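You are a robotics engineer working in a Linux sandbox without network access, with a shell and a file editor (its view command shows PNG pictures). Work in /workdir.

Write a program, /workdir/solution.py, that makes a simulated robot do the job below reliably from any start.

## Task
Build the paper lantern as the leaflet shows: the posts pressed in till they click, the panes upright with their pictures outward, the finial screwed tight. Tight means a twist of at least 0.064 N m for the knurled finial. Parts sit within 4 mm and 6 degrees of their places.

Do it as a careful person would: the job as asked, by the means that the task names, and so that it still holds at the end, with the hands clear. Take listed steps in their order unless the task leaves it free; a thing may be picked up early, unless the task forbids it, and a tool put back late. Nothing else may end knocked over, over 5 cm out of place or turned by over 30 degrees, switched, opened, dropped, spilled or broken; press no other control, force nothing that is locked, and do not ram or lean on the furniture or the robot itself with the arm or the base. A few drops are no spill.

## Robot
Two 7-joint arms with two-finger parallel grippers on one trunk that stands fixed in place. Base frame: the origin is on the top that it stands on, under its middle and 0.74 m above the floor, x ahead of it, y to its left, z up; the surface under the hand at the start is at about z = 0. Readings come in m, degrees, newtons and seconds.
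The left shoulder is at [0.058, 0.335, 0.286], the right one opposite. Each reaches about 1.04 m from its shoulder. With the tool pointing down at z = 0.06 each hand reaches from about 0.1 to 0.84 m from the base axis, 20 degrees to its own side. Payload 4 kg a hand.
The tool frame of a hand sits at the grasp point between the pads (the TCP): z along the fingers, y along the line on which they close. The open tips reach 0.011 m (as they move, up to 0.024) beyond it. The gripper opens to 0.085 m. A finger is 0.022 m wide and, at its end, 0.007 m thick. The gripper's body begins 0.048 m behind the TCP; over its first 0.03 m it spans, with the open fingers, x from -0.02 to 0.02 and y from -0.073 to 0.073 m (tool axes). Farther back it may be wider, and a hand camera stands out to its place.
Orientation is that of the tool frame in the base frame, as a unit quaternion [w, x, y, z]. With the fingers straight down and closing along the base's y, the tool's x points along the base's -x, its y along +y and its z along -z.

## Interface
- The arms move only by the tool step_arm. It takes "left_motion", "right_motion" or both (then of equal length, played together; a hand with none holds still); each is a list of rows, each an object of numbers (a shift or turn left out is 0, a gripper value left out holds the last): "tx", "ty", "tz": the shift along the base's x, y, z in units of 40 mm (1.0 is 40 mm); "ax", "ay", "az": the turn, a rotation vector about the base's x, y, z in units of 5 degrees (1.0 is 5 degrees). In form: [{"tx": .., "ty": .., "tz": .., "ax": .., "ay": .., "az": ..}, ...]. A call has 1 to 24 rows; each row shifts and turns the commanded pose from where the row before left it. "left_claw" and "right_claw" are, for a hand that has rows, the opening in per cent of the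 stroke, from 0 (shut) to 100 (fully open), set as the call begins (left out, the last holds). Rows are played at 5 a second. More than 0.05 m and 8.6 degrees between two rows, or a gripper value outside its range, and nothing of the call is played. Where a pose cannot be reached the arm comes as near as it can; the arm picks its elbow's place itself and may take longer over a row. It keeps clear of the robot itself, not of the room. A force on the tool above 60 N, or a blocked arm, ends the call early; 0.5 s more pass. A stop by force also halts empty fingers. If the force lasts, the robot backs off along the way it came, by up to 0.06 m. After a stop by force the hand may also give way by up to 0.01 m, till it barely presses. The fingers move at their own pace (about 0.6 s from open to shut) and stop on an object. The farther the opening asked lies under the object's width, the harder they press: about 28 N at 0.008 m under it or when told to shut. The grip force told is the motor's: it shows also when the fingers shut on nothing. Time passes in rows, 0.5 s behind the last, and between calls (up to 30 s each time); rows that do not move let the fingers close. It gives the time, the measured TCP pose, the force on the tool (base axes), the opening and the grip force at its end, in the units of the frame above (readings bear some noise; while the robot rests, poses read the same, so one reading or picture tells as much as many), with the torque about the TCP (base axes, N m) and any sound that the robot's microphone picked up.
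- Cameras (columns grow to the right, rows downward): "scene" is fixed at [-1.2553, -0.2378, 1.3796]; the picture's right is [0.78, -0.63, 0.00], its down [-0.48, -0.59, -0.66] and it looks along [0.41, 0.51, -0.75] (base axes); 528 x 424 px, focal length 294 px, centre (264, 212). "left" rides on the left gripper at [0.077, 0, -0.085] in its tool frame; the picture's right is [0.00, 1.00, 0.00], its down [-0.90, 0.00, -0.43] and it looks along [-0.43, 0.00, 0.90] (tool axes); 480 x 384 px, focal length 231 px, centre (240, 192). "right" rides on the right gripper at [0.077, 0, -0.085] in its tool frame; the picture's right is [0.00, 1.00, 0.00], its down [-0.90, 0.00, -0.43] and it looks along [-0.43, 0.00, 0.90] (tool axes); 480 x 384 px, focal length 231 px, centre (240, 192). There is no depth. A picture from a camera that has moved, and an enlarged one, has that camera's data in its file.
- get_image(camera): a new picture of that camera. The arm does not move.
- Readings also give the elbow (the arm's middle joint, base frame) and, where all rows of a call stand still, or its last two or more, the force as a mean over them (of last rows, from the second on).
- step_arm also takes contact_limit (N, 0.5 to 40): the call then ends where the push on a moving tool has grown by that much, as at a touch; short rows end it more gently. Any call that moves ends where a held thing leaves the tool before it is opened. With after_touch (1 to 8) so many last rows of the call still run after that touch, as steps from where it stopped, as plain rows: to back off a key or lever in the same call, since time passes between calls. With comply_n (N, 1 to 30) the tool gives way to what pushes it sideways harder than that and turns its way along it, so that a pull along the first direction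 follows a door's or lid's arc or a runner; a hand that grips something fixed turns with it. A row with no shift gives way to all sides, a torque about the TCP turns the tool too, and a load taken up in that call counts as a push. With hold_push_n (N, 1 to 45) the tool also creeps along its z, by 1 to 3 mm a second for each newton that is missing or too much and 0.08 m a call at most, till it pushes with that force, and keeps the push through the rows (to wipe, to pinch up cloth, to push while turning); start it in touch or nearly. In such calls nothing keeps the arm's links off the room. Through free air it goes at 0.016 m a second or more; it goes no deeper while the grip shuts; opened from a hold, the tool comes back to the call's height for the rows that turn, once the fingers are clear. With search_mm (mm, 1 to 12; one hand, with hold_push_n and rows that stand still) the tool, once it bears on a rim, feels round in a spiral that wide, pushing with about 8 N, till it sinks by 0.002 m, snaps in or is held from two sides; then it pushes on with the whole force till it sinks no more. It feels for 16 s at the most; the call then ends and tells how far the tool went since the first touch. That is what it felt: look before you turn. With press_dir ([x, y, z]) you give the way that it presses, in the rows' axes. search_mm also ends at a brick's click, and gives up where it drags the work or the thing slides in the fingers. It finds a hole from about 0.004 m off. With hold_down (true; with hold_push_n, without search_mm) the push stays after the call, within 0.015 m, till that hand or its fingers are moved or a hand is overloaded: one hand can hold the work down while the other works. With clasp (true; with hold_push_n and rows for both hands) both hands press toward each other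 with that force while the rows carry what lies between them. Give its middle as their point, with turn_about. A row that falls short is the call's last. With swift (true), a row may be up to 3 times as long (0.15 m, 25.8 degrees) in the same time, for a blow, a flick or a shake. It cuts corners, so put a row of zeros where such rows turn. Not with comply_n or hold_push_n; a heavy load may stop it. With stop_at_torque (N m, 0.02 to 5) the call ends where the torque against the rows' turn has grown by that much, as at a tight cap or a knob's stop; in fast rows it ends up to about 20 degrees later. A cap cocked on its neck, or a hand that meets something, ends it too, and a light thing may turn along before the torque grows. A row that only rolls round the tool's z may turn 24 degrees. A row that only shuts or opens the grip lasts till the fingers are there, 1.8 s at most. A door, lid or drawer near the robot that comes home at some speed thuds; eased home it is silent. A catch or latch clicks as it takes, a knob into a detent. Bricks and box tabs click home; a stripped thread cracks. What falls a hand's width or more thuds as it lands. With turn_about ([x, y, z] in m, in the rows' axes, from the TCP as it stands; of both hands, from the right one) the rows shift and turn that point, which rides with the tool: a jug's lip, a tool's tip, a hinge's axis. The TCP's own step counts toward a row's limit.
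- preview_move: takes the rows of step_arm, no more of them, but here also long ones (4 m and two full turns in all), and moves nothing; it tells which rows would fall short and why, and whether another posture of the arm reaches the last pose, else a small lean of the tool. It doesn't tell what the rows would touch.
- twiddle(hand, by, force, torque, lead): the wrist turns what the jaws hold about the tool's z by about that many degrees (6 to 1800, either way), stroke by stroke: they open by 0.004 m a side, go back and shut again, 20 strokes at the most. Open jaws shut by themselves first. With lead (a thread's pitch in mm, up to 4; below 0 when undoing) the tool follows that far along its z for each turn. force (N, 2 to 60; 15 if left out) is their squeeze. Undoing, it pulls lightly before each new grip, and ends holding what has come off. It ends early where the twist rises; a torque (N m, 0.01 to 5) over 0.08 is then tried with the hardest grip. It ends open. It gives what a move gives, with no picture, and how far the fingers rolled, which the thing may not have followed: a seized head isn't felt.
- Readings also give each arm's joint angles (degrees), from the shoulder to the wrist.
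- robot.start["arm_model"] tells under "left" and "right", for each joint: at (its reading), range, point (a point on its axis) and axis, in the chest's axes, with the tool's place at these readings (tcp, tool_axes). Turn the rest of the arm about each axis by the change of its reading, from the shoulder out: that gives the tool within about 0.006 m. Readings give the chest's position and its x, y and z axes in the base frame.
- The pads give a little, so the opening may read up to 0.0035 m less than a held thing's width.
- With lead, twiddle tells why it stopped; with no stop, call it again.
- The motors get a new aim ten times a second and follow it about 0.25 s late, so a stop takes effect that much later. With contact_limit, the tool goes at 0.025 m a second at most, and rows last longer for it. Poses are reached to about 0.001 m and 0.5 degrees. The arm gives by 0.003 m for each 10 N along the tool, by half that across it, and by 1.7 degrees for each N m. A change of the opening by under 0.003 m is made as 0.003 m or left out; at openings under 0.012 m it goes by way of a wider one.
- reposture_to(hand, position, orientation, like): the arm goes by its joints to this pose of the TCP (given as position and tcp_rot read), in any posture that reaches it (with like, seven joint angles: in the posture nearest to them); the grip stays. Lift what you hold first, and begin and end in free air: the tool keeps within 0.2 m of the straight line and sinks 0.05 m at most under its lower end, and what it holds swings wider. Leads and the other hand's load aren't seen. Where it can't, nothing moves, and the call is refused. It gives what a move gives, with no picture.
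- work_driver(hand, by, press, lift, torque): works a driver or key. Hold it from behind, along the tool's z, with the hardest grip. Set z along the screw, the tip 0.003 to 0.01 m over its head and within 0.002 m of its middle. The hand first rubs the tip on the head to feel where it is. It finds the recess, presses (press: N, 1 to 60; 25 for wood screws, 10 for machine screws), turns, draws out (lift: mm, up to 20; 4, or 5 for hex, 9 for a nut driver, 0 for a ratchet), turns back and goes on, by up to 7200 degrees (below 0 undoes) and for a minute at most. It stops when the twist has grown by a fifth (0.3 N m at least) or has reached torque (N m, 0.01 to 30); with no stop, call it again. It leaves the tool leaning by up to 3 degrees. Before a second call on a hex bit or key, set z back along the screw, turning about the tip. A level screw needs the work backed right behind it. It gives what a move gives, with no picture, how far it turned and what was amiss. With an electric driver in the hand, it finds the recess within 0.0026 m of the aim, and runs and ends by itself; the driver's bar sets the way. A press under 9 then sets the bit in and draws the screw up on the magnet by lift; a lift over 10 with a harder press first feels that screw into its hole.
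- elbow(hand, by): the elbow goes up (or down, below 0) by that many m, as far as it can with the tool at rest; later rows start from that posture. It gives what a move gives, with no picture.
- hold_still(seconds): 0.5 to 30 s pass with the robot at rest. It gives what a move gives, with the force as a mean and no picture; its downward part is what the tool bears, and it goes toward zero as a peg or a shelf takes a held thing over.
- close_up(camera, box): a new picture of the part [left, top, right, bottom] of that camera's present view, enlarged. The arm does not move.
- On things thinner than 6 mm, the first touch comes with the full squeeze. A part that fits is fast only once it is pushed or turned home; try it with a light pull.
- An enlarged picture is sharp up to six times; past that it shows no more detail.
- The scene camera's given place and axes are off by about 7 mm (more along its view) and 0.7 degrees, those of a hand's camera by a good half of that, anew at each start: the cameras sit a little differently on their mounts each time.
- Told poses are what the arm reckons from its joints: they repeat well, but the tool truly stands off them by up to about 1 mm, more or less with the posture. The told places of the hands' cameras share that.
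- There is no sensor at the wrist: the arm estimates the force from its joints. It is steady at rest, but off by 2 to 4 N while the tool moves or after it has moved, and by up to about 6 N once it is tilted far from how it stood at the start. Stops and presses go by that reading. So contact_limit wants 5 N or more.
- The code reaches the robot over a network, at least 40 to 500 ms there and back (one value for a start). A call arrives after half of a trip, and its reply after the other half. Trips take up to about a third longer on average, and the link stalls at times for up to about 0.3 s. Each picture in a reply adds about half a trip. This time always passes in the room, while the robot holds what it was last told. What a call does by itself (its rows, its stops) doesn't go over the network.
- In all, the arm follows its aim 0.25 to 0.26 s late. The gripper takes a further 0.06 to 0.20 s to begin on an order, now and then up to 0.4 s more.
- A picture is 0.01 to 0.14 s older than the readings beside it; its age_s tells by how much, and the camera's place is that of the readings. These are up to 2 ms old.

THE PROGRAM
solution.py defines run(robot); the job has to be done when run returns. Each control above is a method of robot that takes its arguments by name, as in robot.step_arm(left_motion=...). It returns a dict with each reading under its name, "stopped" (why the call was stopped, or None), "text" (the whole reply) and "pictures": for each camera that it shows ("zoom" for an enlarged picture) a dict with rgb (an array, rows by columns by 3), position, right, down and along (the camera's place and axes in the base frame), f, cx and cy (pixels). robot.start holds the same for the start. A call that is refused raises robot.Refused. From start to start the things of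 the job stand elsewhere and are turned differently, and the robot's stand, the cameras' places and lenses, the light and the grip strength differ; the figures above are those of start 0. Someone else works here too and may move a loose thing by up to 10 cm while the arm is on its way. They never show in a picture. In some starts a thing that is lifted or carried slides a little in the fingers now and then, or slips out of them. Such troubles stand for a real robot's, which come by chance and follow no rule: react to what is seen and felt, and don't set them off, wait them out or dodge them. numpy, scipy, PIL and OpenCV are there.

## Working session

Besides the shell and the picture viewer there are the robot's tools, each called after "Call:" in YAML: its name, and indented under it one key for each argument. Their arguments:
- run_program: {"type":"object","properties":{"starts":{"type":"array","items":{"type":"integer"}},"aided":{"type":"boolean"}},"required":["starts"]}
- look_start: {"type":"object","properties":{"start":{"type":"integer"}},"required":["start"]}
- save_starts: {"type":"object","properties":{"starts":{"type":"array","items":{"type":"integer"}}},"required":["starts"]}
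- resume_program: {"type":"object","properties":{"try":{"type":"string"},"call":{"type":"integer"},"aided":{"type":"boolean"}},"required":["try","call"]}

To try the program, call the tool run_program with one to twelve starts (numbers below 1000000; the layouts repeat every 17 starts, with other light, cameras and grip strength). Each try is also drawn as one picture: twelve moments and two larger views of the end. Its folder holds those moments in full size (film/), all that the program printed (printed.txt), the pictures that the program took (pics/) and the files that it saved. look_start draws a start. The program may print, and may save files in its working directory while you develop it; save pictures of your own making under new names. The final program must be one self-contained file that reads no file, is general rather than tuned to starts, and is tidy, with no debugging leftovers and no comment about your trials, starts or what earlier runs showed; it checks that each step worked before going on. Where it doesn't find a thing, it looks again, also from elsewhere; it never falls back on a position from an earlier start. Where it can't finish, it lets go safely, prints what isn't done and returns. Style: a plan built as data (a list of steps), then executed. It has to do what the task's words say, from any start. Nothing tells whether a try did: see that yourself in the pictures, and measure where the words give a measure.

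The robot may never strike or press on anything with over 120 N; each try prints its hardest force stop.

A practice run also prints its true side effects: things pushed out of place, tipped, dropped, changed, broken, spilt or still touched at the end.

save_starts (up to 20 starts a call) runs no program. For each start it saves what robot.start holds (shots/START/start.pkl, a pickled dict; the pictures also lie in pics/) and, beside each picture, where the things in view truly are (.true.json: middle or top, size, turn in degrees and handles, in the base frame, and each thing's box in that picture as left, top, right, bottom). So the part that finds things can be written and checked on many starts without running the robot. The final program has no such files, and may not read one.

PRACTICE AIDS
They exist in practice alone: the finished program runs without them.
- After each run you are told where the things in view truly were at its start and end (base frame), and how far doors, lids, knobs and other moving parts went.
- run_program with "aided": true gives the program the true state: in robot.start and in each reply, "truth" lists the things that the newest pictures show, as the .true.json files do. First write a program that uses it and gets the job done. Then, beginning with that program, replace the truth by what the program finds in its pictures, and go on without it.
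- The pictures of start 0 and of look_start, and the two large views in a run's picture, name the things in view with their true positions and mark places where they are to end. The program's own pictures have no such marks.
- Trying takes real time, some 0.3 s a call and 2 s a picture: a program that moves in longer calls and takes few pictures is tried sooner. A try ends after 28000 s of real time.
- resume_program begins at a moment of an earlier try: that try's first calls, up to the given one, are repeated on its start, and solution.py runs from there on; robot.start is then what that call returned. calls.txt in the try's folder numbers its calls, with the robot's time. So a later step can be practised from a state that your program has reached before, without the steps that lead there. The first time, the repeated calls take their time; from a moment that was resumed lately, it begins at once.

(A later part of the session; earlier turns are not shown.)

```bash
cd /workdir && sed -n 331,600p src/50_job.py; cat devtail.py; cat build.sh; cat o_feas.py
```

```text
                hand.press(force, rows=8)
        if self.rig.clicks > clicks:
            self.clicked.add(post)
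        hand.move(raised(goal, 0.05), step=0.02)

    def seat_plainly(self, hand, seat, entry):
        """Sets a part down into or onto its seat."""
        part = hand.held
        self.steer(hand, raised(seat, entry + 3 * MM), 0.6 * MM)
        self.lower(hand, raised(seat, -2 * MM), step=2 * MM, force=5.0)
        if self.height_over(part, seat) > 0.5 * entry:
            hand.press(6)
        if self.height_over(part, seat) > 0.6 * entry:
            raise Trouble(f"the {part.name} rests on the rim of its seat")

    def seat_pane(self, hand, seat):
        """Dips one corner of the pane into its groove, leans it in there, and lowers the rest."""
        part = hand.held
        corner = shift(y=part.corners[:, 1].max())

        def slanted(sideways, height):
            return seat @ shift(y=sideways * MM, z=height * MM) @ corner @ turn(x=-4) @ inverse(corner)

        self.steer(hand, slanted(-1.2, 110), 0.5 * MM)
        way = [slanted(-1.2, 101.5), slanted(1.0, 101.5), slanted(0.8, 95), raised(seat, 85 * MM)]
        if not self.lower(hand, *way, step=2 * MM, force=7.0):
            self.lower(hand, raised(seat, -2 * MM), step=5 * MM, force=8.0)
        if 2 * MM < self.height_over(part, seat) < 90 * MM:
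            hand.press(8, rows=10)
        if self.height_over(part, seat) > 0.025:
            raise Trouble(f"the {part.name} sticks in the grooves")

    def seat_finial(self, hand, seat):
        """Feels the top of the stud with the finial's rim, then finds where it sinks below that."""
        def height(x, y):
            goal = moved(seat, (turn(z=azimuth(hand.pose[:3, 1])) @ [y, x, 0, 0])[:3] * MM)
            if self.height_over(hand.held, goal) < 5 * MM:
                hand.move(raised(hand.aim, 4 * MM), step=2 * MM)
            self.steer(hand, raised(goal, 7 * MM), 0.4 * MM)
            self.lower(hand, raised(goal, -4 * MM), step=2 * MM, force=5.0)
            hand.press(6, rows=6)
            return hand.pose[2, 3]

        stud = height(0, 7)
        if not any(height(x, y) < stud - 1.5 * MM for x, y in ((0, 0), (2, 0), (-2, 0), (0, 2), (0, -2))):
            raise Trouble("the finial does not go onto its stud")

    def let_go(self, hand, seat, carrier):
        """Leaves the held part on the lantern or the table and draws the fingers clear of it."""
        part, hand.held = hand.held, None
        part.pose, part.carrier = seat, None
        part.attach(carrier)
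        hand.set_opening(part.width + RELEASE)
        hand.resync()
        lowest = apply(hand.pose, gripper_dots(round(hand.opening / MM))[0])[:, 2].min()
        hand.move(raised(hand.aim, max(part.extent[:, 2].max() + 0.03 - lowest, 0.05)), step=0.015)

    def close_views(self, part):
        return self.tour(self.nearest_hand(part.middle), [part], (0.3, 0.3), (-25, -10))

    def seen_in_place(self, part, views):
        """Fits a part on the lantern to the views; tells whether they show it."""
        marks = [self.base] + [post for post in self.posts if post.carrier is self.base and post is not part]
        unknowns = [Unknown(self.base, (1.5, 1.5, 0.5, 0.1, 0.1, 0.7))]
        unknowns += [Unknown(view, (1, 1, 1, 0.1, 0.1, 0.1)) for view in views[1:]]
        unknowns += [Unknown(part, (1.5, 1.5, 2, 1.5, 1.5, 0 if part.period == 1 else 2))]
        if views and fit(views, [part, *marks], unknowns, self.known(), 8 * MM)[part] > GOOD_FIT:
            return True
        for unknown in unknowns:
            unknown.set(np.zeros(6))
        return False

    def confirm(self, part, place):
        """Checks by eye that a part sits in its place; in doubt from two more sides."""
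        def sits(views):
            part.pose = place
            if not self.seen_in_place(part, views):
                return None
            distance, angle = gap(part.pose, place)
            return distance < SEAT_TOLERANCE[0] and angle < SEAT_TOLERANCE[1]

        points = np.vstack([part.extent, self.surroundings(part, place)])
        hands = sorted(self.rig.hands, key=lambda hand: np.linalg.norm(hand.pose[:3, 3] - part.middle))
        verdict = sits([hand.look(points, 1.25) for hand in hands]) or sits(self.close_views(part))
        if verdict is None:
            self.find_lantern()
            verdict = sits(self.close_views(part))
        if not verdict:
            part.forget() if verdict is None else part.attach(None)
            raise Trouble(f"the {part.name} does not sit in its place")

    def transfer(self, part, places, entry, seat):
        """Takes a part to one of some places on the lantern, seats it there and lets go of it."""
        def targets():
            return [self.base.world @ place for place in places]

        def price(target):
            tool = target @ inverse(part.pose)
            return self.unease(part.carrier, tool) + gap(target, part.world)[1] / 200

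        held = isinstance(part.carrier, Hand)
        target = min(targets(), key=price) if held else self.take(part, targets)
        hand, place = part.carrier, inverse(self.base.world) @ target
        self.line_up(hand, place, entry)
        seat(hand, self.base.world @ place)
        self.let_go(hand, self.base.world @ place, self.base)

    def regroove(self, pane):
        """Stands a pane in any free grooves, either way round, to take it anew from there."""
        free = [place for place in PANE_PLACES.values()
                if all(gap(place, part.pose)[0] > 0.02 for part in self.load(self.base))]
        self.transfer(pane, free + [place @ turn(z=180) for place in free], PANE_ENTRY, self.seat_pane)
        pane.attach(None)

    def install(self, part, place, entry, seat):
        """Brings a part to its place; by way of another one if no grasp suits both ends."""
        slipped, part.slipped = part.slipped, False
        if slipped and np.linalg.norm(apply(inverse(self.base.world @ place), part.last_seen)[:2]) < 0.015:
            # It may have dropped right into its place; the look that follows will tell.
            part.pose, part.carrier = place, self.base
            return
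        flat = part in self.panes.values()
        places = [place] if flat else [place @ turn(z=angle) for angle in part.headings]
        try:
            self.transfer(part, places, entry, seat)
        except NoGrasp:
            (self.regroove if flat else self.rearrange)(part)
            self.transfer(part, places, entry, seat)

    def put_in_place(self, part, place, entry, seat=None):
        if part.carrier is not self.base:
            self.install(part, place, entry, seat or functools.partial(self.seat_plainly, entry=entry))
        self.confirm(part, place)

    # ------------------------------------------------------------ the steps

    def read_posts(self):
        self.read_rack(*self.racks()[0])

    def read_panes(self):
        self.read_rack(*self.racks()[1])

    def stand_finial_up(self):
        if isinstance(self.finial.carrier, Hand):
            self.put_away(self.finial.carrier)
        if self.finial.pose is None or not self.inspect(self.finial):
            self.locate(self.finial)
        for _ in range(4):
            if not self.finial.upright:
                self.rearrange(self.finial)
        if not self.finial.upright:
            raise Trouble("the finial does not stay standing")

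    def fit_post(self, index):
        post = self.posts[index]
        if post.carrier is not self.base:
            self.install(post, SOCKETS[index], 12 * MM, self.seat_post)
        if post not in self.clicked:
            self.confirm(post, SOCKETS[index] @ shift(z=1 * MM))
            self.push_home(post)
        if post not in self.clicked:
            raise Trouble("the post has not clicked")
        post.pose = SOCKETS[index]

    def fit_tea_light(self):
        self.put_in_place(self.tea_light, TEA_LIGHT_PLACE, 6 * MM)

    def fit_pane(self, picture, side):
        self.put_in_place(self.panes[picture], PANE_PLACES[side], PANE_ENTRY, self.seat_pane)

    def fit_roof(self):
        self.put_in_place(self.roof, ROOF_PLACE, 8 * MM)
        # From above, the lantern is now to be told by its roof.
        self.base.solids.append(placed(self.roof.solids[0], self.roof.pose))
        self.base.paint = self.roof.paint

    def fit_finial(self):
        self.put_in_place(self.finial, self.roof.pose @ FINIAL_LOOSE, 3 * MM, self.seat_finial)

    def tighten_finial(self):
        finial = self.finial
        if finial.carrier is not self.base:
            self.fit_finial()
        hand, _, _ = self.approach(finial, lambda: [finial.world], 0)
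        stops = []
        while len(stops) < 12 and stops[-2:] != [True, True]:
            reply = self.rig.call("twiddle", hand=hand.name, by=60 if any(stops[-1:]) else 360,
                                  lead=1.0, force=15, torque=TIGHT)
            stops.append("torque asked" in str(reply["stopped"]))
        hand.resync()
        hand.move(raised(hand.aim, 0.06), step=0.015)
        self.confirm(finial, self.roof.pose @ FINIAL_HOME)
        if stops[-2:] != [True, True]:
            raise Trouble("the finial does not get tight")

    def stand_clear(self):
        for hand in self.rig.hands:
            self.park(hand)

    def recover(self):
        """After trouble: forgets a part that has slipped out, and lifts the hands into free air."""
        for hand in self.rig.hands:
            hand.resync()
            if hand.held and not hand.holds(hand.held):
                hand.held.forget()
                hand.held.slipped, hand.held = True, None
            lowest = (hand.held.extent if hand.held else hand.pose[None, :3, 3] - 0.025 * UP)[:, 2].min()
            if lowest < 0.16:
                hand.move(raised(hand.aim, 0.16 - lowest), step=0.015)

    def give_up(self):
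        """Sets down what the hands hold and takes them away."""
        self.recover()
        for hand in self.rig.hands:
            if hand.held:
                self.put_away(hand)
        self.stand_clear()


PLAN = [
    ("finding the parts", Job.take_stock),
    ("calibrating the left camera", Job.calibrate, "left"),
    ("calibrating the right camera", Job.calibrate, "right"),
    ("finding the posts", Job.read_posts),
    ("standing the finial up", Job.stand_finial_up),
    *((f"pressing in post {index + 1}", Job.fit_post, index) for index in range(4)),
    ("setting in the tea light", Job.fit_tea_light),
    ("finding the panes", Job.read_panes),
    ("sliding in the house pane", Job.fit_pane, "house", "back"),
    ("sliding in the moon pane", Job.fit_pane, "moon", "left"),
    ("sliding in the tree pane", Job.fit_pane, "tree", "right"),
    ("sliding in the star pane", Job.fit_pane, "star", "front"),
    ("putting on the roof", Job.fit_roof),
    ("putting on the finial", Job.fit_finial),
    ("screwing the finial tight", Job.tighten_finial),
    ("standing clear", Job.stand_clear),
]
ATTEMPTS = 5


def carry_out(job, name, action, *arguments):
    """Tries a step until it works; tells whether it did."""
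    for attempt in range(ATTEMPTS):
        try:
            if attempt:
                job.recover()
            action(job, *arguments)
            return True
        except Trouble as trouble:
            print(f"{name}: {trouble}")
    return False


def run(robot):
    job = Job(robot)
    for index, step in enumerate(PLAN):
        if not carry_out(job, *step):
            carry_out(job, "letting go", Job.give_up)
            print("Not done:", "; ".join(name for name, *_ in PLAN[index:]))
            return
    print("The lantern is built.")


# ================= development logging (not part of the final program)
import pickle as _pk, os as _os, time as _time, traceback as _tb
_LOG=open('log.txt','w'); _J=[None]; _N=[0]; _TR={}
def _p(*a): print(*a,file=_LOG,flush=True)
def _ps(T): return '(%.1f %.1f %.1f|y%.1f t%.1f)'%(*(T[:3,3]*1000),azimuth(T[:3,0]),angle_between(T[:3,2],UP))
def _t(): return 't%.0f'%_J[0].rig.reply['time'] if _J[0] else ''
class _Proxy:
    def __init__(s,r): s._r=r; s.start=r.start; s.Refused=r.Refused; s.n=0
    def __getattr__(s,k):
        f=getattr(s._r,k)
        def g(**a):
            s.n+=1
            r=f(**a)
            for t in r.get('truth') or []: _TR.setdefault(t['name'],{})[s.n]=_TR.get(t['name'],{}).get(s.n,[])+[t]
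            if k=='preview_move':
                if 'fall short' in r['text']: _p('      #%d preview:'%s.n,r['text'].replace('\n',' ').replace(' (1 is at the shoulder)','').replace('hand would fall short','')[:110])
            elif k not in('get_image','close_up'):
                h='left' if 'left_motion' in a or a.get('hand')=='left' else 'right'
                extra=' | '.join(l for l in r['text'].split('\n') if not l.startswith(('left','right','chest','truth','time')))
                opt={k_:(round(v,1) if isinstance(v,float) else v) for k_,v in a.items() if 'motion' not in k_ and k_!='press_dir'}
                _p('      #%d t%.1f %s %s n%d %s P%s F%s w%.1f J%s %s'%(s.n,r['time'],k[:4],h[0],len(a.get(h+'_motion',[])),opt or '',np.round(np.array(r[h+'_position'])*1000,1).tolist(),r[h+'_wrist_force'],r[h+'_grip_width']*1000,','.join('%.0f'%v for v in r[h+'_joint angles']),extra[:420]))
            return r
        return g
def _draw(view,things,others):
    im=view.rgb[...,::-1].astype(np.uint8).copy()
    for t in things:
        o=Outline(view,t,[u for u in dict.fromkeys([*things,*others]) if u is not t],3*MM)
        if o.count:
            for p,w in zip(o.pixels,o.match(.4*MM)[1]):
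                x,y=np.rint(p).astype(int); im[y:y+2,x:x+2]=(0,255,0) if w>.2 else (255,0,255)
    return cv2.rotate(im,cv2.ROTATE_180)
def _plain(f): return None if f is None else f.world
_fit=fit
def fit(views,things,unknowns,others=(),reach=6*MM,slack=.8*MM):
    _N[0]+=1; t0=_time.process_time()
    _os.makedirs('fits',exist_ok=True)
    sup=_fit(views,things,unknowns,others,reach,slack)
    _p('   fit%03d %s'%(_N[0],_t()),' '.join('%s %.2f %s'%(t.name,sup[t],_ps(t.world) if i==0 else '') for i,t in enumerate(things)),'|',' '.join('%s%s'%(getattr(u.frame,'name',type(u.frame).__name__)[:5],(u.value*u.spread).round(1).tolist()) for u in unknowns if u.spread.max()>.45).replace(', ',',').replace('-0.0','0').replace('0.0','0'),'cpu%.1f'%(_time.process_time()-t0))
    try: cv2.imwrite('fits/%03d.jpg'%_N[0],np.hstack([_draw(v,things,others) for v in views[:4]]),[1,92])
    except Exception as e: _p('draw failed',e)
    return sup
_ms=Job.measure
def _measure(self,hand,views):
    global fit
    keep=fit; rec=[]
    def quiet(*a,**k):
        r=_fit(*a,**k); rec.append('%.2f'%r[hand.held]); return r
    fit=quiet
    try: r=_ms(self,hand,views)
    finally: fit=keep
    _N[0]+=1; part=hand.held; marks=self.anchor()[1]; o,sp=difference(inverse(part.grasp),part.pose)
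    _p('   meas%03d %s'%(_N[0],_t()),part.name,'%.2f'%r,_ps(part.world),'/'.join(rec),'inhand',(o*1000).round(1).tolist(),sp.round(1).tolist(),'base',_ps(self.base.pose),'views',len(views))
    cv2.imwrite('fits/%03d.jpg'%_N[0],np.hstack([_draw(v,[part,*marks],self.known()) for v in views[:4]]),[1,92])
    return r
Job.measure=_measure
_search=search
def search(views,thing,rest,centre,radius,others):
    r=_search(views,thing,rest,centre,radius,others); _p('   search',thing.name,_ps(r[0]),'%.2f'%r[1]); return r
_carry=carry_out
def carry_out(job,name,action,*a):
    _J[0]=job; _p('STEP',name,_t(),'call',job.rig.robot.n)
    st={}
    for i,t in enumerate([job.base,job.leaflet,job.post_rack,job.pane_rack,*job.parts]):
        st[i]=(t.pose,None if t.carrier is None else t.carrier.name)
    _pk.dump(dict(things=st,hands=[(h.lens.pose,h.table_tint,h.mount) for h in job.rig.hands],start={k:v for k,v in job.rig.robot.start.items() if k=='arm_model'},call=job.rig.robot.n),open('state_%02d.pkl'%([s[0] for s in _PLAN]+['letting go']).index(name),'wb'))
    return _carry(job,name,action,*a)
_PLAN=list(PLAN)
_cg=Job.grasp_plans
def _choose(self,part,places,*a):
    for r in _cg(self,part,places,*a):
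        _p('   grasp',part.name,r[0].name,'pick',_ps(part.world@r[1]),'strain %.2f'%r[0].strain(part.world@r[1]),'place',_ps(r[2]@r[1]),'strain %.2f'%r[0].strain(r[2]@r[1])); yield r
Job.grasp_plans=_choose
_hi=Hand.home_in
def _home(self,goal,point,tol):
    m0=apply(goal,point)-apply(self.pose,point); _hi(self,goal,point,tol)
    _p('   home_in',(m0*1000).round(1),'->',((apply(goal,point)-apply(self.pose,point))*1000).round(1),'ang %.2f'%gap(goal,self.pose)[1])
Hand.home_in=_home
_ch=Terrain.chart
def _chart(self,views,things):
    _ch(self,views,things)
    im=np.dstack([self.bare*160,self.clutter*200+self.bare*90,np.minimum(self.height*800,255)]).astype(np.uint8)
    for t in things+_J[0].rig.stand: im[t.distance(self.grid+.012*UP)<0]=255
    cv2.imwrite('terrain.png',cv2.resize(im.transpose(1,0,2)[::-1,::-1],None,fx=2,fy=2,interpolation=0))
Terrain.chart=_chart
_ti=Trouble.__init__
def _tinit(self,*a): Exception.__init__(self,*a); _p('   TROUBLE',_t(),*a)
Trouble.__init__=_tinit
_run=run
def run(robot):
    try: _run(_Proxy(robot))
    finally:
        _p('END',_t()); _pk.dump(_TR,open('truth.pkl','wb'))
#!/bin/bash
# build.sh [final]
cd /workdir
if [ "$1" = final ]; then cat src/*.py > solution.py; else cat src/*.py devtail.py $@ > solution.py; fi
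python3 -c "import ast;ast.parse(open('solution.py').read())" && (python3 -m pyflakes solution.py 2>/dev/null | head); wc -l solution.py
# offline: which parts have a grasp plan in which layout
import glob,pickle,sys,numpy as np,json
exec(''.join(open(f).read() for f in sorted(glob.glob('src/*.py'))))
def truth(s):
    T={}
    def add(t):
        k=(t['name'],)
        for u in T.get(t['name'],[]):
            if np.linalg.norm(np.subtract(u['centre'],t['centre']))<.01: return
        T.setdefault(t['name'],[]).append(t)
    for d in glob.glob('shots/*'):
        if int(d.split('/')[1])%17==s:
            for f in glob.glob(d+'/pics/*.true.json'):
                for t in json.load(open(f))['things']: add(t)
    for f in glob.glob('runs/*_start*/truth.pkl'):
        if int(f.split('start')[1].split('/')[0])%17==s:
            for name,h in pickle.load(open(f,'rb')).items():
                if h and min(h)<30 and (name not in T or 'post'in name):
                    for n in h:
                        if n<30:
                            for t in h[n]: add(t)
    return T
class Fake:
    class Refused(Exception): pass
    def __init__(s,start): s.start=start
def job_for(s):
    job=Job(Fake(pickle.load(open('shots/%d/start.pkl'%s,'rb')))); T=truth(s)
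    def P(t,off=0): return shift(*t['centre'][:2])@turn(z=t['yaw']+off)
    job.base.pose=P(T['lantern base'][0],90)
    job.leaflet.pose=P(min(T['leaflet'],key=lambda t:abs(t['centre'][1])),90)
    for name,thing,off in(('pane rack',job.pane_rack,90),('post rack',job.post_rack,0),('lantern roof',job.roof,0),('battery tea light',job.tea_light,0)):
        if name in T: thing.pose=P(T[name][0],off)
    for parts,rack,slots in job.racks():
        if rack.pose is None:
            ts=[t for k in T for t in T[k] if (k.endswith(' pane') if rack is job.pane_rack else k=='grooved post')]
            if len(ts)==4: rack.pose=shift(*np.mean([t['centre'][:2] for t in ts],0))@turn(z=ts[0]['yaw']+(90 if rack is job.pane_rack else 0))
            else: print('no',rack.name); continue
        for p,sl in zip(parts,slots): p.pose,p.carrier=sl,rack
    return job,T
if __name__=='__main__':
  for s in map(int,sys.argv[1:] or range(17)):
    job,T=job_for(s); out=[]
    def best(part,place,turns):
        r=next(job.grasp_plans(part,[job.base.world@place@turn(z=a) for a in turns],90),None)
        return '----' if r is None else '%s%02d%s'%(r[0].name[0],angle_between((part.world@r[1])[:3,2],-UP),'^' if max(r[0].strain(part.world@r[1]),r[0].strain(r[2]@r[1]))>.75 else ' ')
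    for i,p in enumerate(job.posts):
        if p.pose is not None: out.append(best(p,SOCKETS[i],SQUARE)); p.pose,p.carrier=SOCKETS[i],job.base
    print(s,'posts',*out,'tea',job.tea_light.pose is not None and best(job.tea_light,TEA_LIGHT_PLACE,ROUND),'roof',best(job.roof,ROOF_PLACE,SQUARE))
    for p in job.panes.values():
        if p.pose is None: continue
        slot=p.pose; row=[]
        for a in(0,180):
            p.pose=slot@turn(z=a); row+=[best(p,pl,(0,)) for pl in PANE_PLACES.values()]
        print('    ',(p.world[:2,3]*1000).round(),*row)
```

```bash
cd /workdir && grep -n "class Part" -A45 my/src_020/10_shapes.py; grep -n "def make_post\b" -A42 my/src_020/10_shapes.py; cat ed.py; cat my/x_fin.py; cat lg.sh lc.sh; ls runs | tail -20
```

```text
107:class Part(Thing):
108-    """A thing to be fitted, with the way to hold it (in mm).
109-
110-    The pads meet it where it is width wide. Each hold is a point (y, z) that the fingers point
111-    at and the depth by which their tips reach beyond it; the first hold is the firmest.
112-    """
113-
114-    def __init__(self, name, solids, period, width, holds, headings, marks=()):
115-        super().__init__(name, solids, marks, period)
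116-        self.width, self.holds, self.headings = width * MM, np.array(holds) * MM, headings
117-        self.grasp, self.slipped = None, False
118-        self.rests.append(shift(z=self.corners[:, 0].max()) @ turn(y=90) @ shift(z=-self.centre[2]))
119-
120-    def tool_pose(self, hold, heading, lean):
121-        """The tool's pose in the part's frame."""
122-        y, z, depth = hold
123-        return shift(0, y, z) @ pointing_down(heading, lean) @ shift(z=depth - tip_reach(self.width))
124-
125-    def grasps(self, most_lean):
126-        """Tool poses in the part's frame, each with a price for a lesser hold."""
127-        leans = range(-most_lean, most_lean + 1, 15)
128-        return [(self.tool_pose(hold, heading, lean), 0.4 * rank) for heading in self.headings
129-                for lean in leans for rank, hold in enumerate(self.holds)]
130-
131-
132-def fixed(name, solids, pose=np.eye(4)):
133-    thing = Thing(name, solids)
134-    thing.pose = pose
135-    return thing
136-
137-
138-# Each part has its origin under its middle. The lantern's x points away from the white mark,
139-# a pane's x away from its picture.
140-SOCKETS = [shift(x * MM, y * MM, 14 * MM) for x in (45, -45) for y in (45, -45)]
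141-TEA_LIGHT_PLACE = shift(z=20 * MM)
142-PANE_PLACES = {side: turn(z=angle) @ shift(-45 * MM, 0, 26 * MM)
143-               for side, angle in (("front", 0), ("right", 90), ("back", 180), ("left", -90))}
144-ROOF_PLACE = shift(z=124 * MM)
145-FINIAL_LOOSE, FINIAL_HOME = shift(z=54 * MM), shift(z=48 * MM)
146-POST_SLOTS = [shift(x * MM, y * MM, 10 * MM) for x in (30, -30) for y in (30, -30)]
147-PANE_SLOTS = [shift(x * MM, y * MM, 6 * MM) for x in (39.7, -39.7) for y in (58, -58)]
148-SQUARE, ROUND = range(0, 360, 90), range(0, 360, 30)
149-
150-
151-def make_base():
152-    flat = (26.0, 26.05)
158:def make_post():
159-    solids = [stack([(12, 9), (110, 9), (118, 7.5)], "dark wood"), block(5.5, 5.5, (0, 12), "light wood")]
160-    return Part("post", solids, 90, 18, [(0, 98, 14), (0, 98, 5), (0, 98, -2)], SQUARE)
161-
162-
163-def make_tea_light():
164-    solids = [stack([(0, 19.1), (18.4, 19.1)], "white", 24),
165-              stack([(18.4, 2.2), (26, 4.9), (38, 0.8)], "brass", 12)]
166-    return Part("tea light", solids, 1, 38, [(0, 13, 5.5)], ROUND, [disc(18.4, 19.1)])
167-
168-
169-def make_pane(picture, paint):
170-    holds = [(0, 90, 14), (10, 90, 14), (-10, 90, 14), (0, 96, 9), (10, 96, 9), (-10, 96, 9)]
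171-    return Part(f"{picture} pane", [block(1.2, 39.6, (0, 104.5), paint)], 180, 2.4, holds, (90, -90))
172-
173-
174-def make_roof():
175-    solids = [stack([(12.7, 58.2), (30.5, 16)], "orange"), block(61.8, 61.8, (0, 12.7), "wood"),
176-              block(15.8, 15.8, (29.5, 48)), stack([(48, 3), (56.5, 3)], "brass", 8)]
177-    return Part("roof", solids, 90, 32, [(0, 41, 7.5), (0, 41, 4)], SQUARE)
178-
179-
180-def make_finial():
181-    solids = [stack([(0, 11.75), (15.2, 11.75)], "brass", 24),
182-              stack([(16, 3.5), (22.5, 6.7), (26, 5.7), (31.8, 0.9)], "brass", 16)]
183-    return Part("finial", solids, 1, 24, [(0, 8, 5.5), (0, 13, 3.5), (0, 9, 1.5)], ROUND, [disc(15.2, 11.25)])
184-
185-
186-def make_post_rack():
187-    return Thing("post rack", [block(52, 52, (0, 22), "light wood")], period=90)
188-
189-
190-def make_pane_rack():
191-    return Thing("pane rack", [block(58, 108, (0, 22), "light wood")], period=180)
192-
193-
194-def make_leaflet():
195-    corners = [(x, y, z) for y in (-210, 210) for x, z in ((-96, 0), (96, 0), (0, 265))]
196-    return Thing("leaflet", [Solid(np.array(corners) * MM, "paper")], period=180)
197-
198-
199-def make_mast():
200-    return fixed("mast", [stack([(0, 54), (80, 54)], sides=12), block((-120, 78), 30, (75, 118)),
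def sub(f,a,b,n=1):
    s=open(f).read(); assert s.count(a)>=1,(f,a)
    if n==1: assert s.count(a)==1,(f,a,s.count(a))
    open(f,'w').write(s.replace(a,b))
H,S,V,A,W,J=['src/%s.py'%n for n in('00_head','10_shapes','20_sight','30_hand','40_scene','50_job')]
PLAN[:]=[s for s in PLAN if s[0] in('finding the parts','calibrating the left camera','calibrating the right camera','standing the finial up')]
#!/bin/bash
# lg.sh run_start [from-pattern] [lines] : log without call lines
f=runs/$1/log.txt
if [ -n "$2" ]; then awk -v p="$2" 'index($0,p){f=1} f' $f; else cat $f; fi | grep -v '^      #' | cut -c1-${W:-170} | head -${3:-60}
#!/bin/bash
f=runs/$1/log.txt
awk -v p="$2" 'index($0,p){f=1} f' $f | cut -c1-${W:-190} | head -${3:-40}
017_start142
017_start147
017_start149
017_start151
019_start137
019_start138
019_start142
019_start147
019_start149
019_start151
020_start124
020_start138
020_start139
020_start143
020_start144
020_start149
020_start153
020_start157
021_start144
022_start144
```

```bash
cd /workdir && for f in runs/0{1,2}*/log.txt; do if grep -q "post has left" $f; then echo == $f; awk '/post has left/{f=1} f&&/STEP/{exit} f' $f | grep -E "grasp|TROUBLE|meas" | cut -c1-170 | head -8; fi; done 2>/dev/null | head -70
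```

```text
== runs/016_start120/log.txt
   TROUBLE t404 the post has left the fingers
== runs/016_start121/log.txt
   TROUBLE t272 the post has left the fingers
   grasp post left pick (196.5 -259.1 164.5|y-67.0 t179.3) strain 0.00 place (254.4 45.1 138.0|y-89.9 t179.9) strain 0.00
   grasp post left pick (191.7 -260.6 124.1|y53.6 t180.0) strain 0.29 place (254.4 45.1 138.0|y0.1 t179.9) strain 0.00
      #209 t342.7 step l n4 {'hold_push_n': 12, 'search_mm': 3} P[260.1, 45.4, 126.7] F[0.1, -1.2, 0.6] w18.0 J-89,-29,-125,119,-33,47,-16 the left tool went since the fi
== runs/016_start134/log.txt
   TROUBLE t293 the post has left the fingers
   grasp post right pick (313.4 -390.9 165.4|y-20.9 t179.3) strain 0.04 place (345.4 -155.6 138.0|y-0.1 t180.0) strain 0.00
   TROUBLE t305 the fingers missed the post
   grasp post right pick (313.4 -389.8 165.4|y-29.4 t179.3) strain 0.05 place (345.4 -155.6 138.0|y-0.1 t180.0) strain 0.00
   TROUBLE t316 the fingers missed the post
== runs/017_start140/log.txt
   TROUBLE t371 the post has left the fingers
   grasp post left pick (256.8 -45.3 124.7|y-86.8 t180.0) strain 0.00 place (256.3 -45.0 137.5|y-90.5 t179.9) strain 0.00
== runs/019_start149/log.txt
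   TROUBLE t377 the post has left the fingers
== runs/020_start143/log.txt
   TROUBLE t243 the post has left the fingers
```

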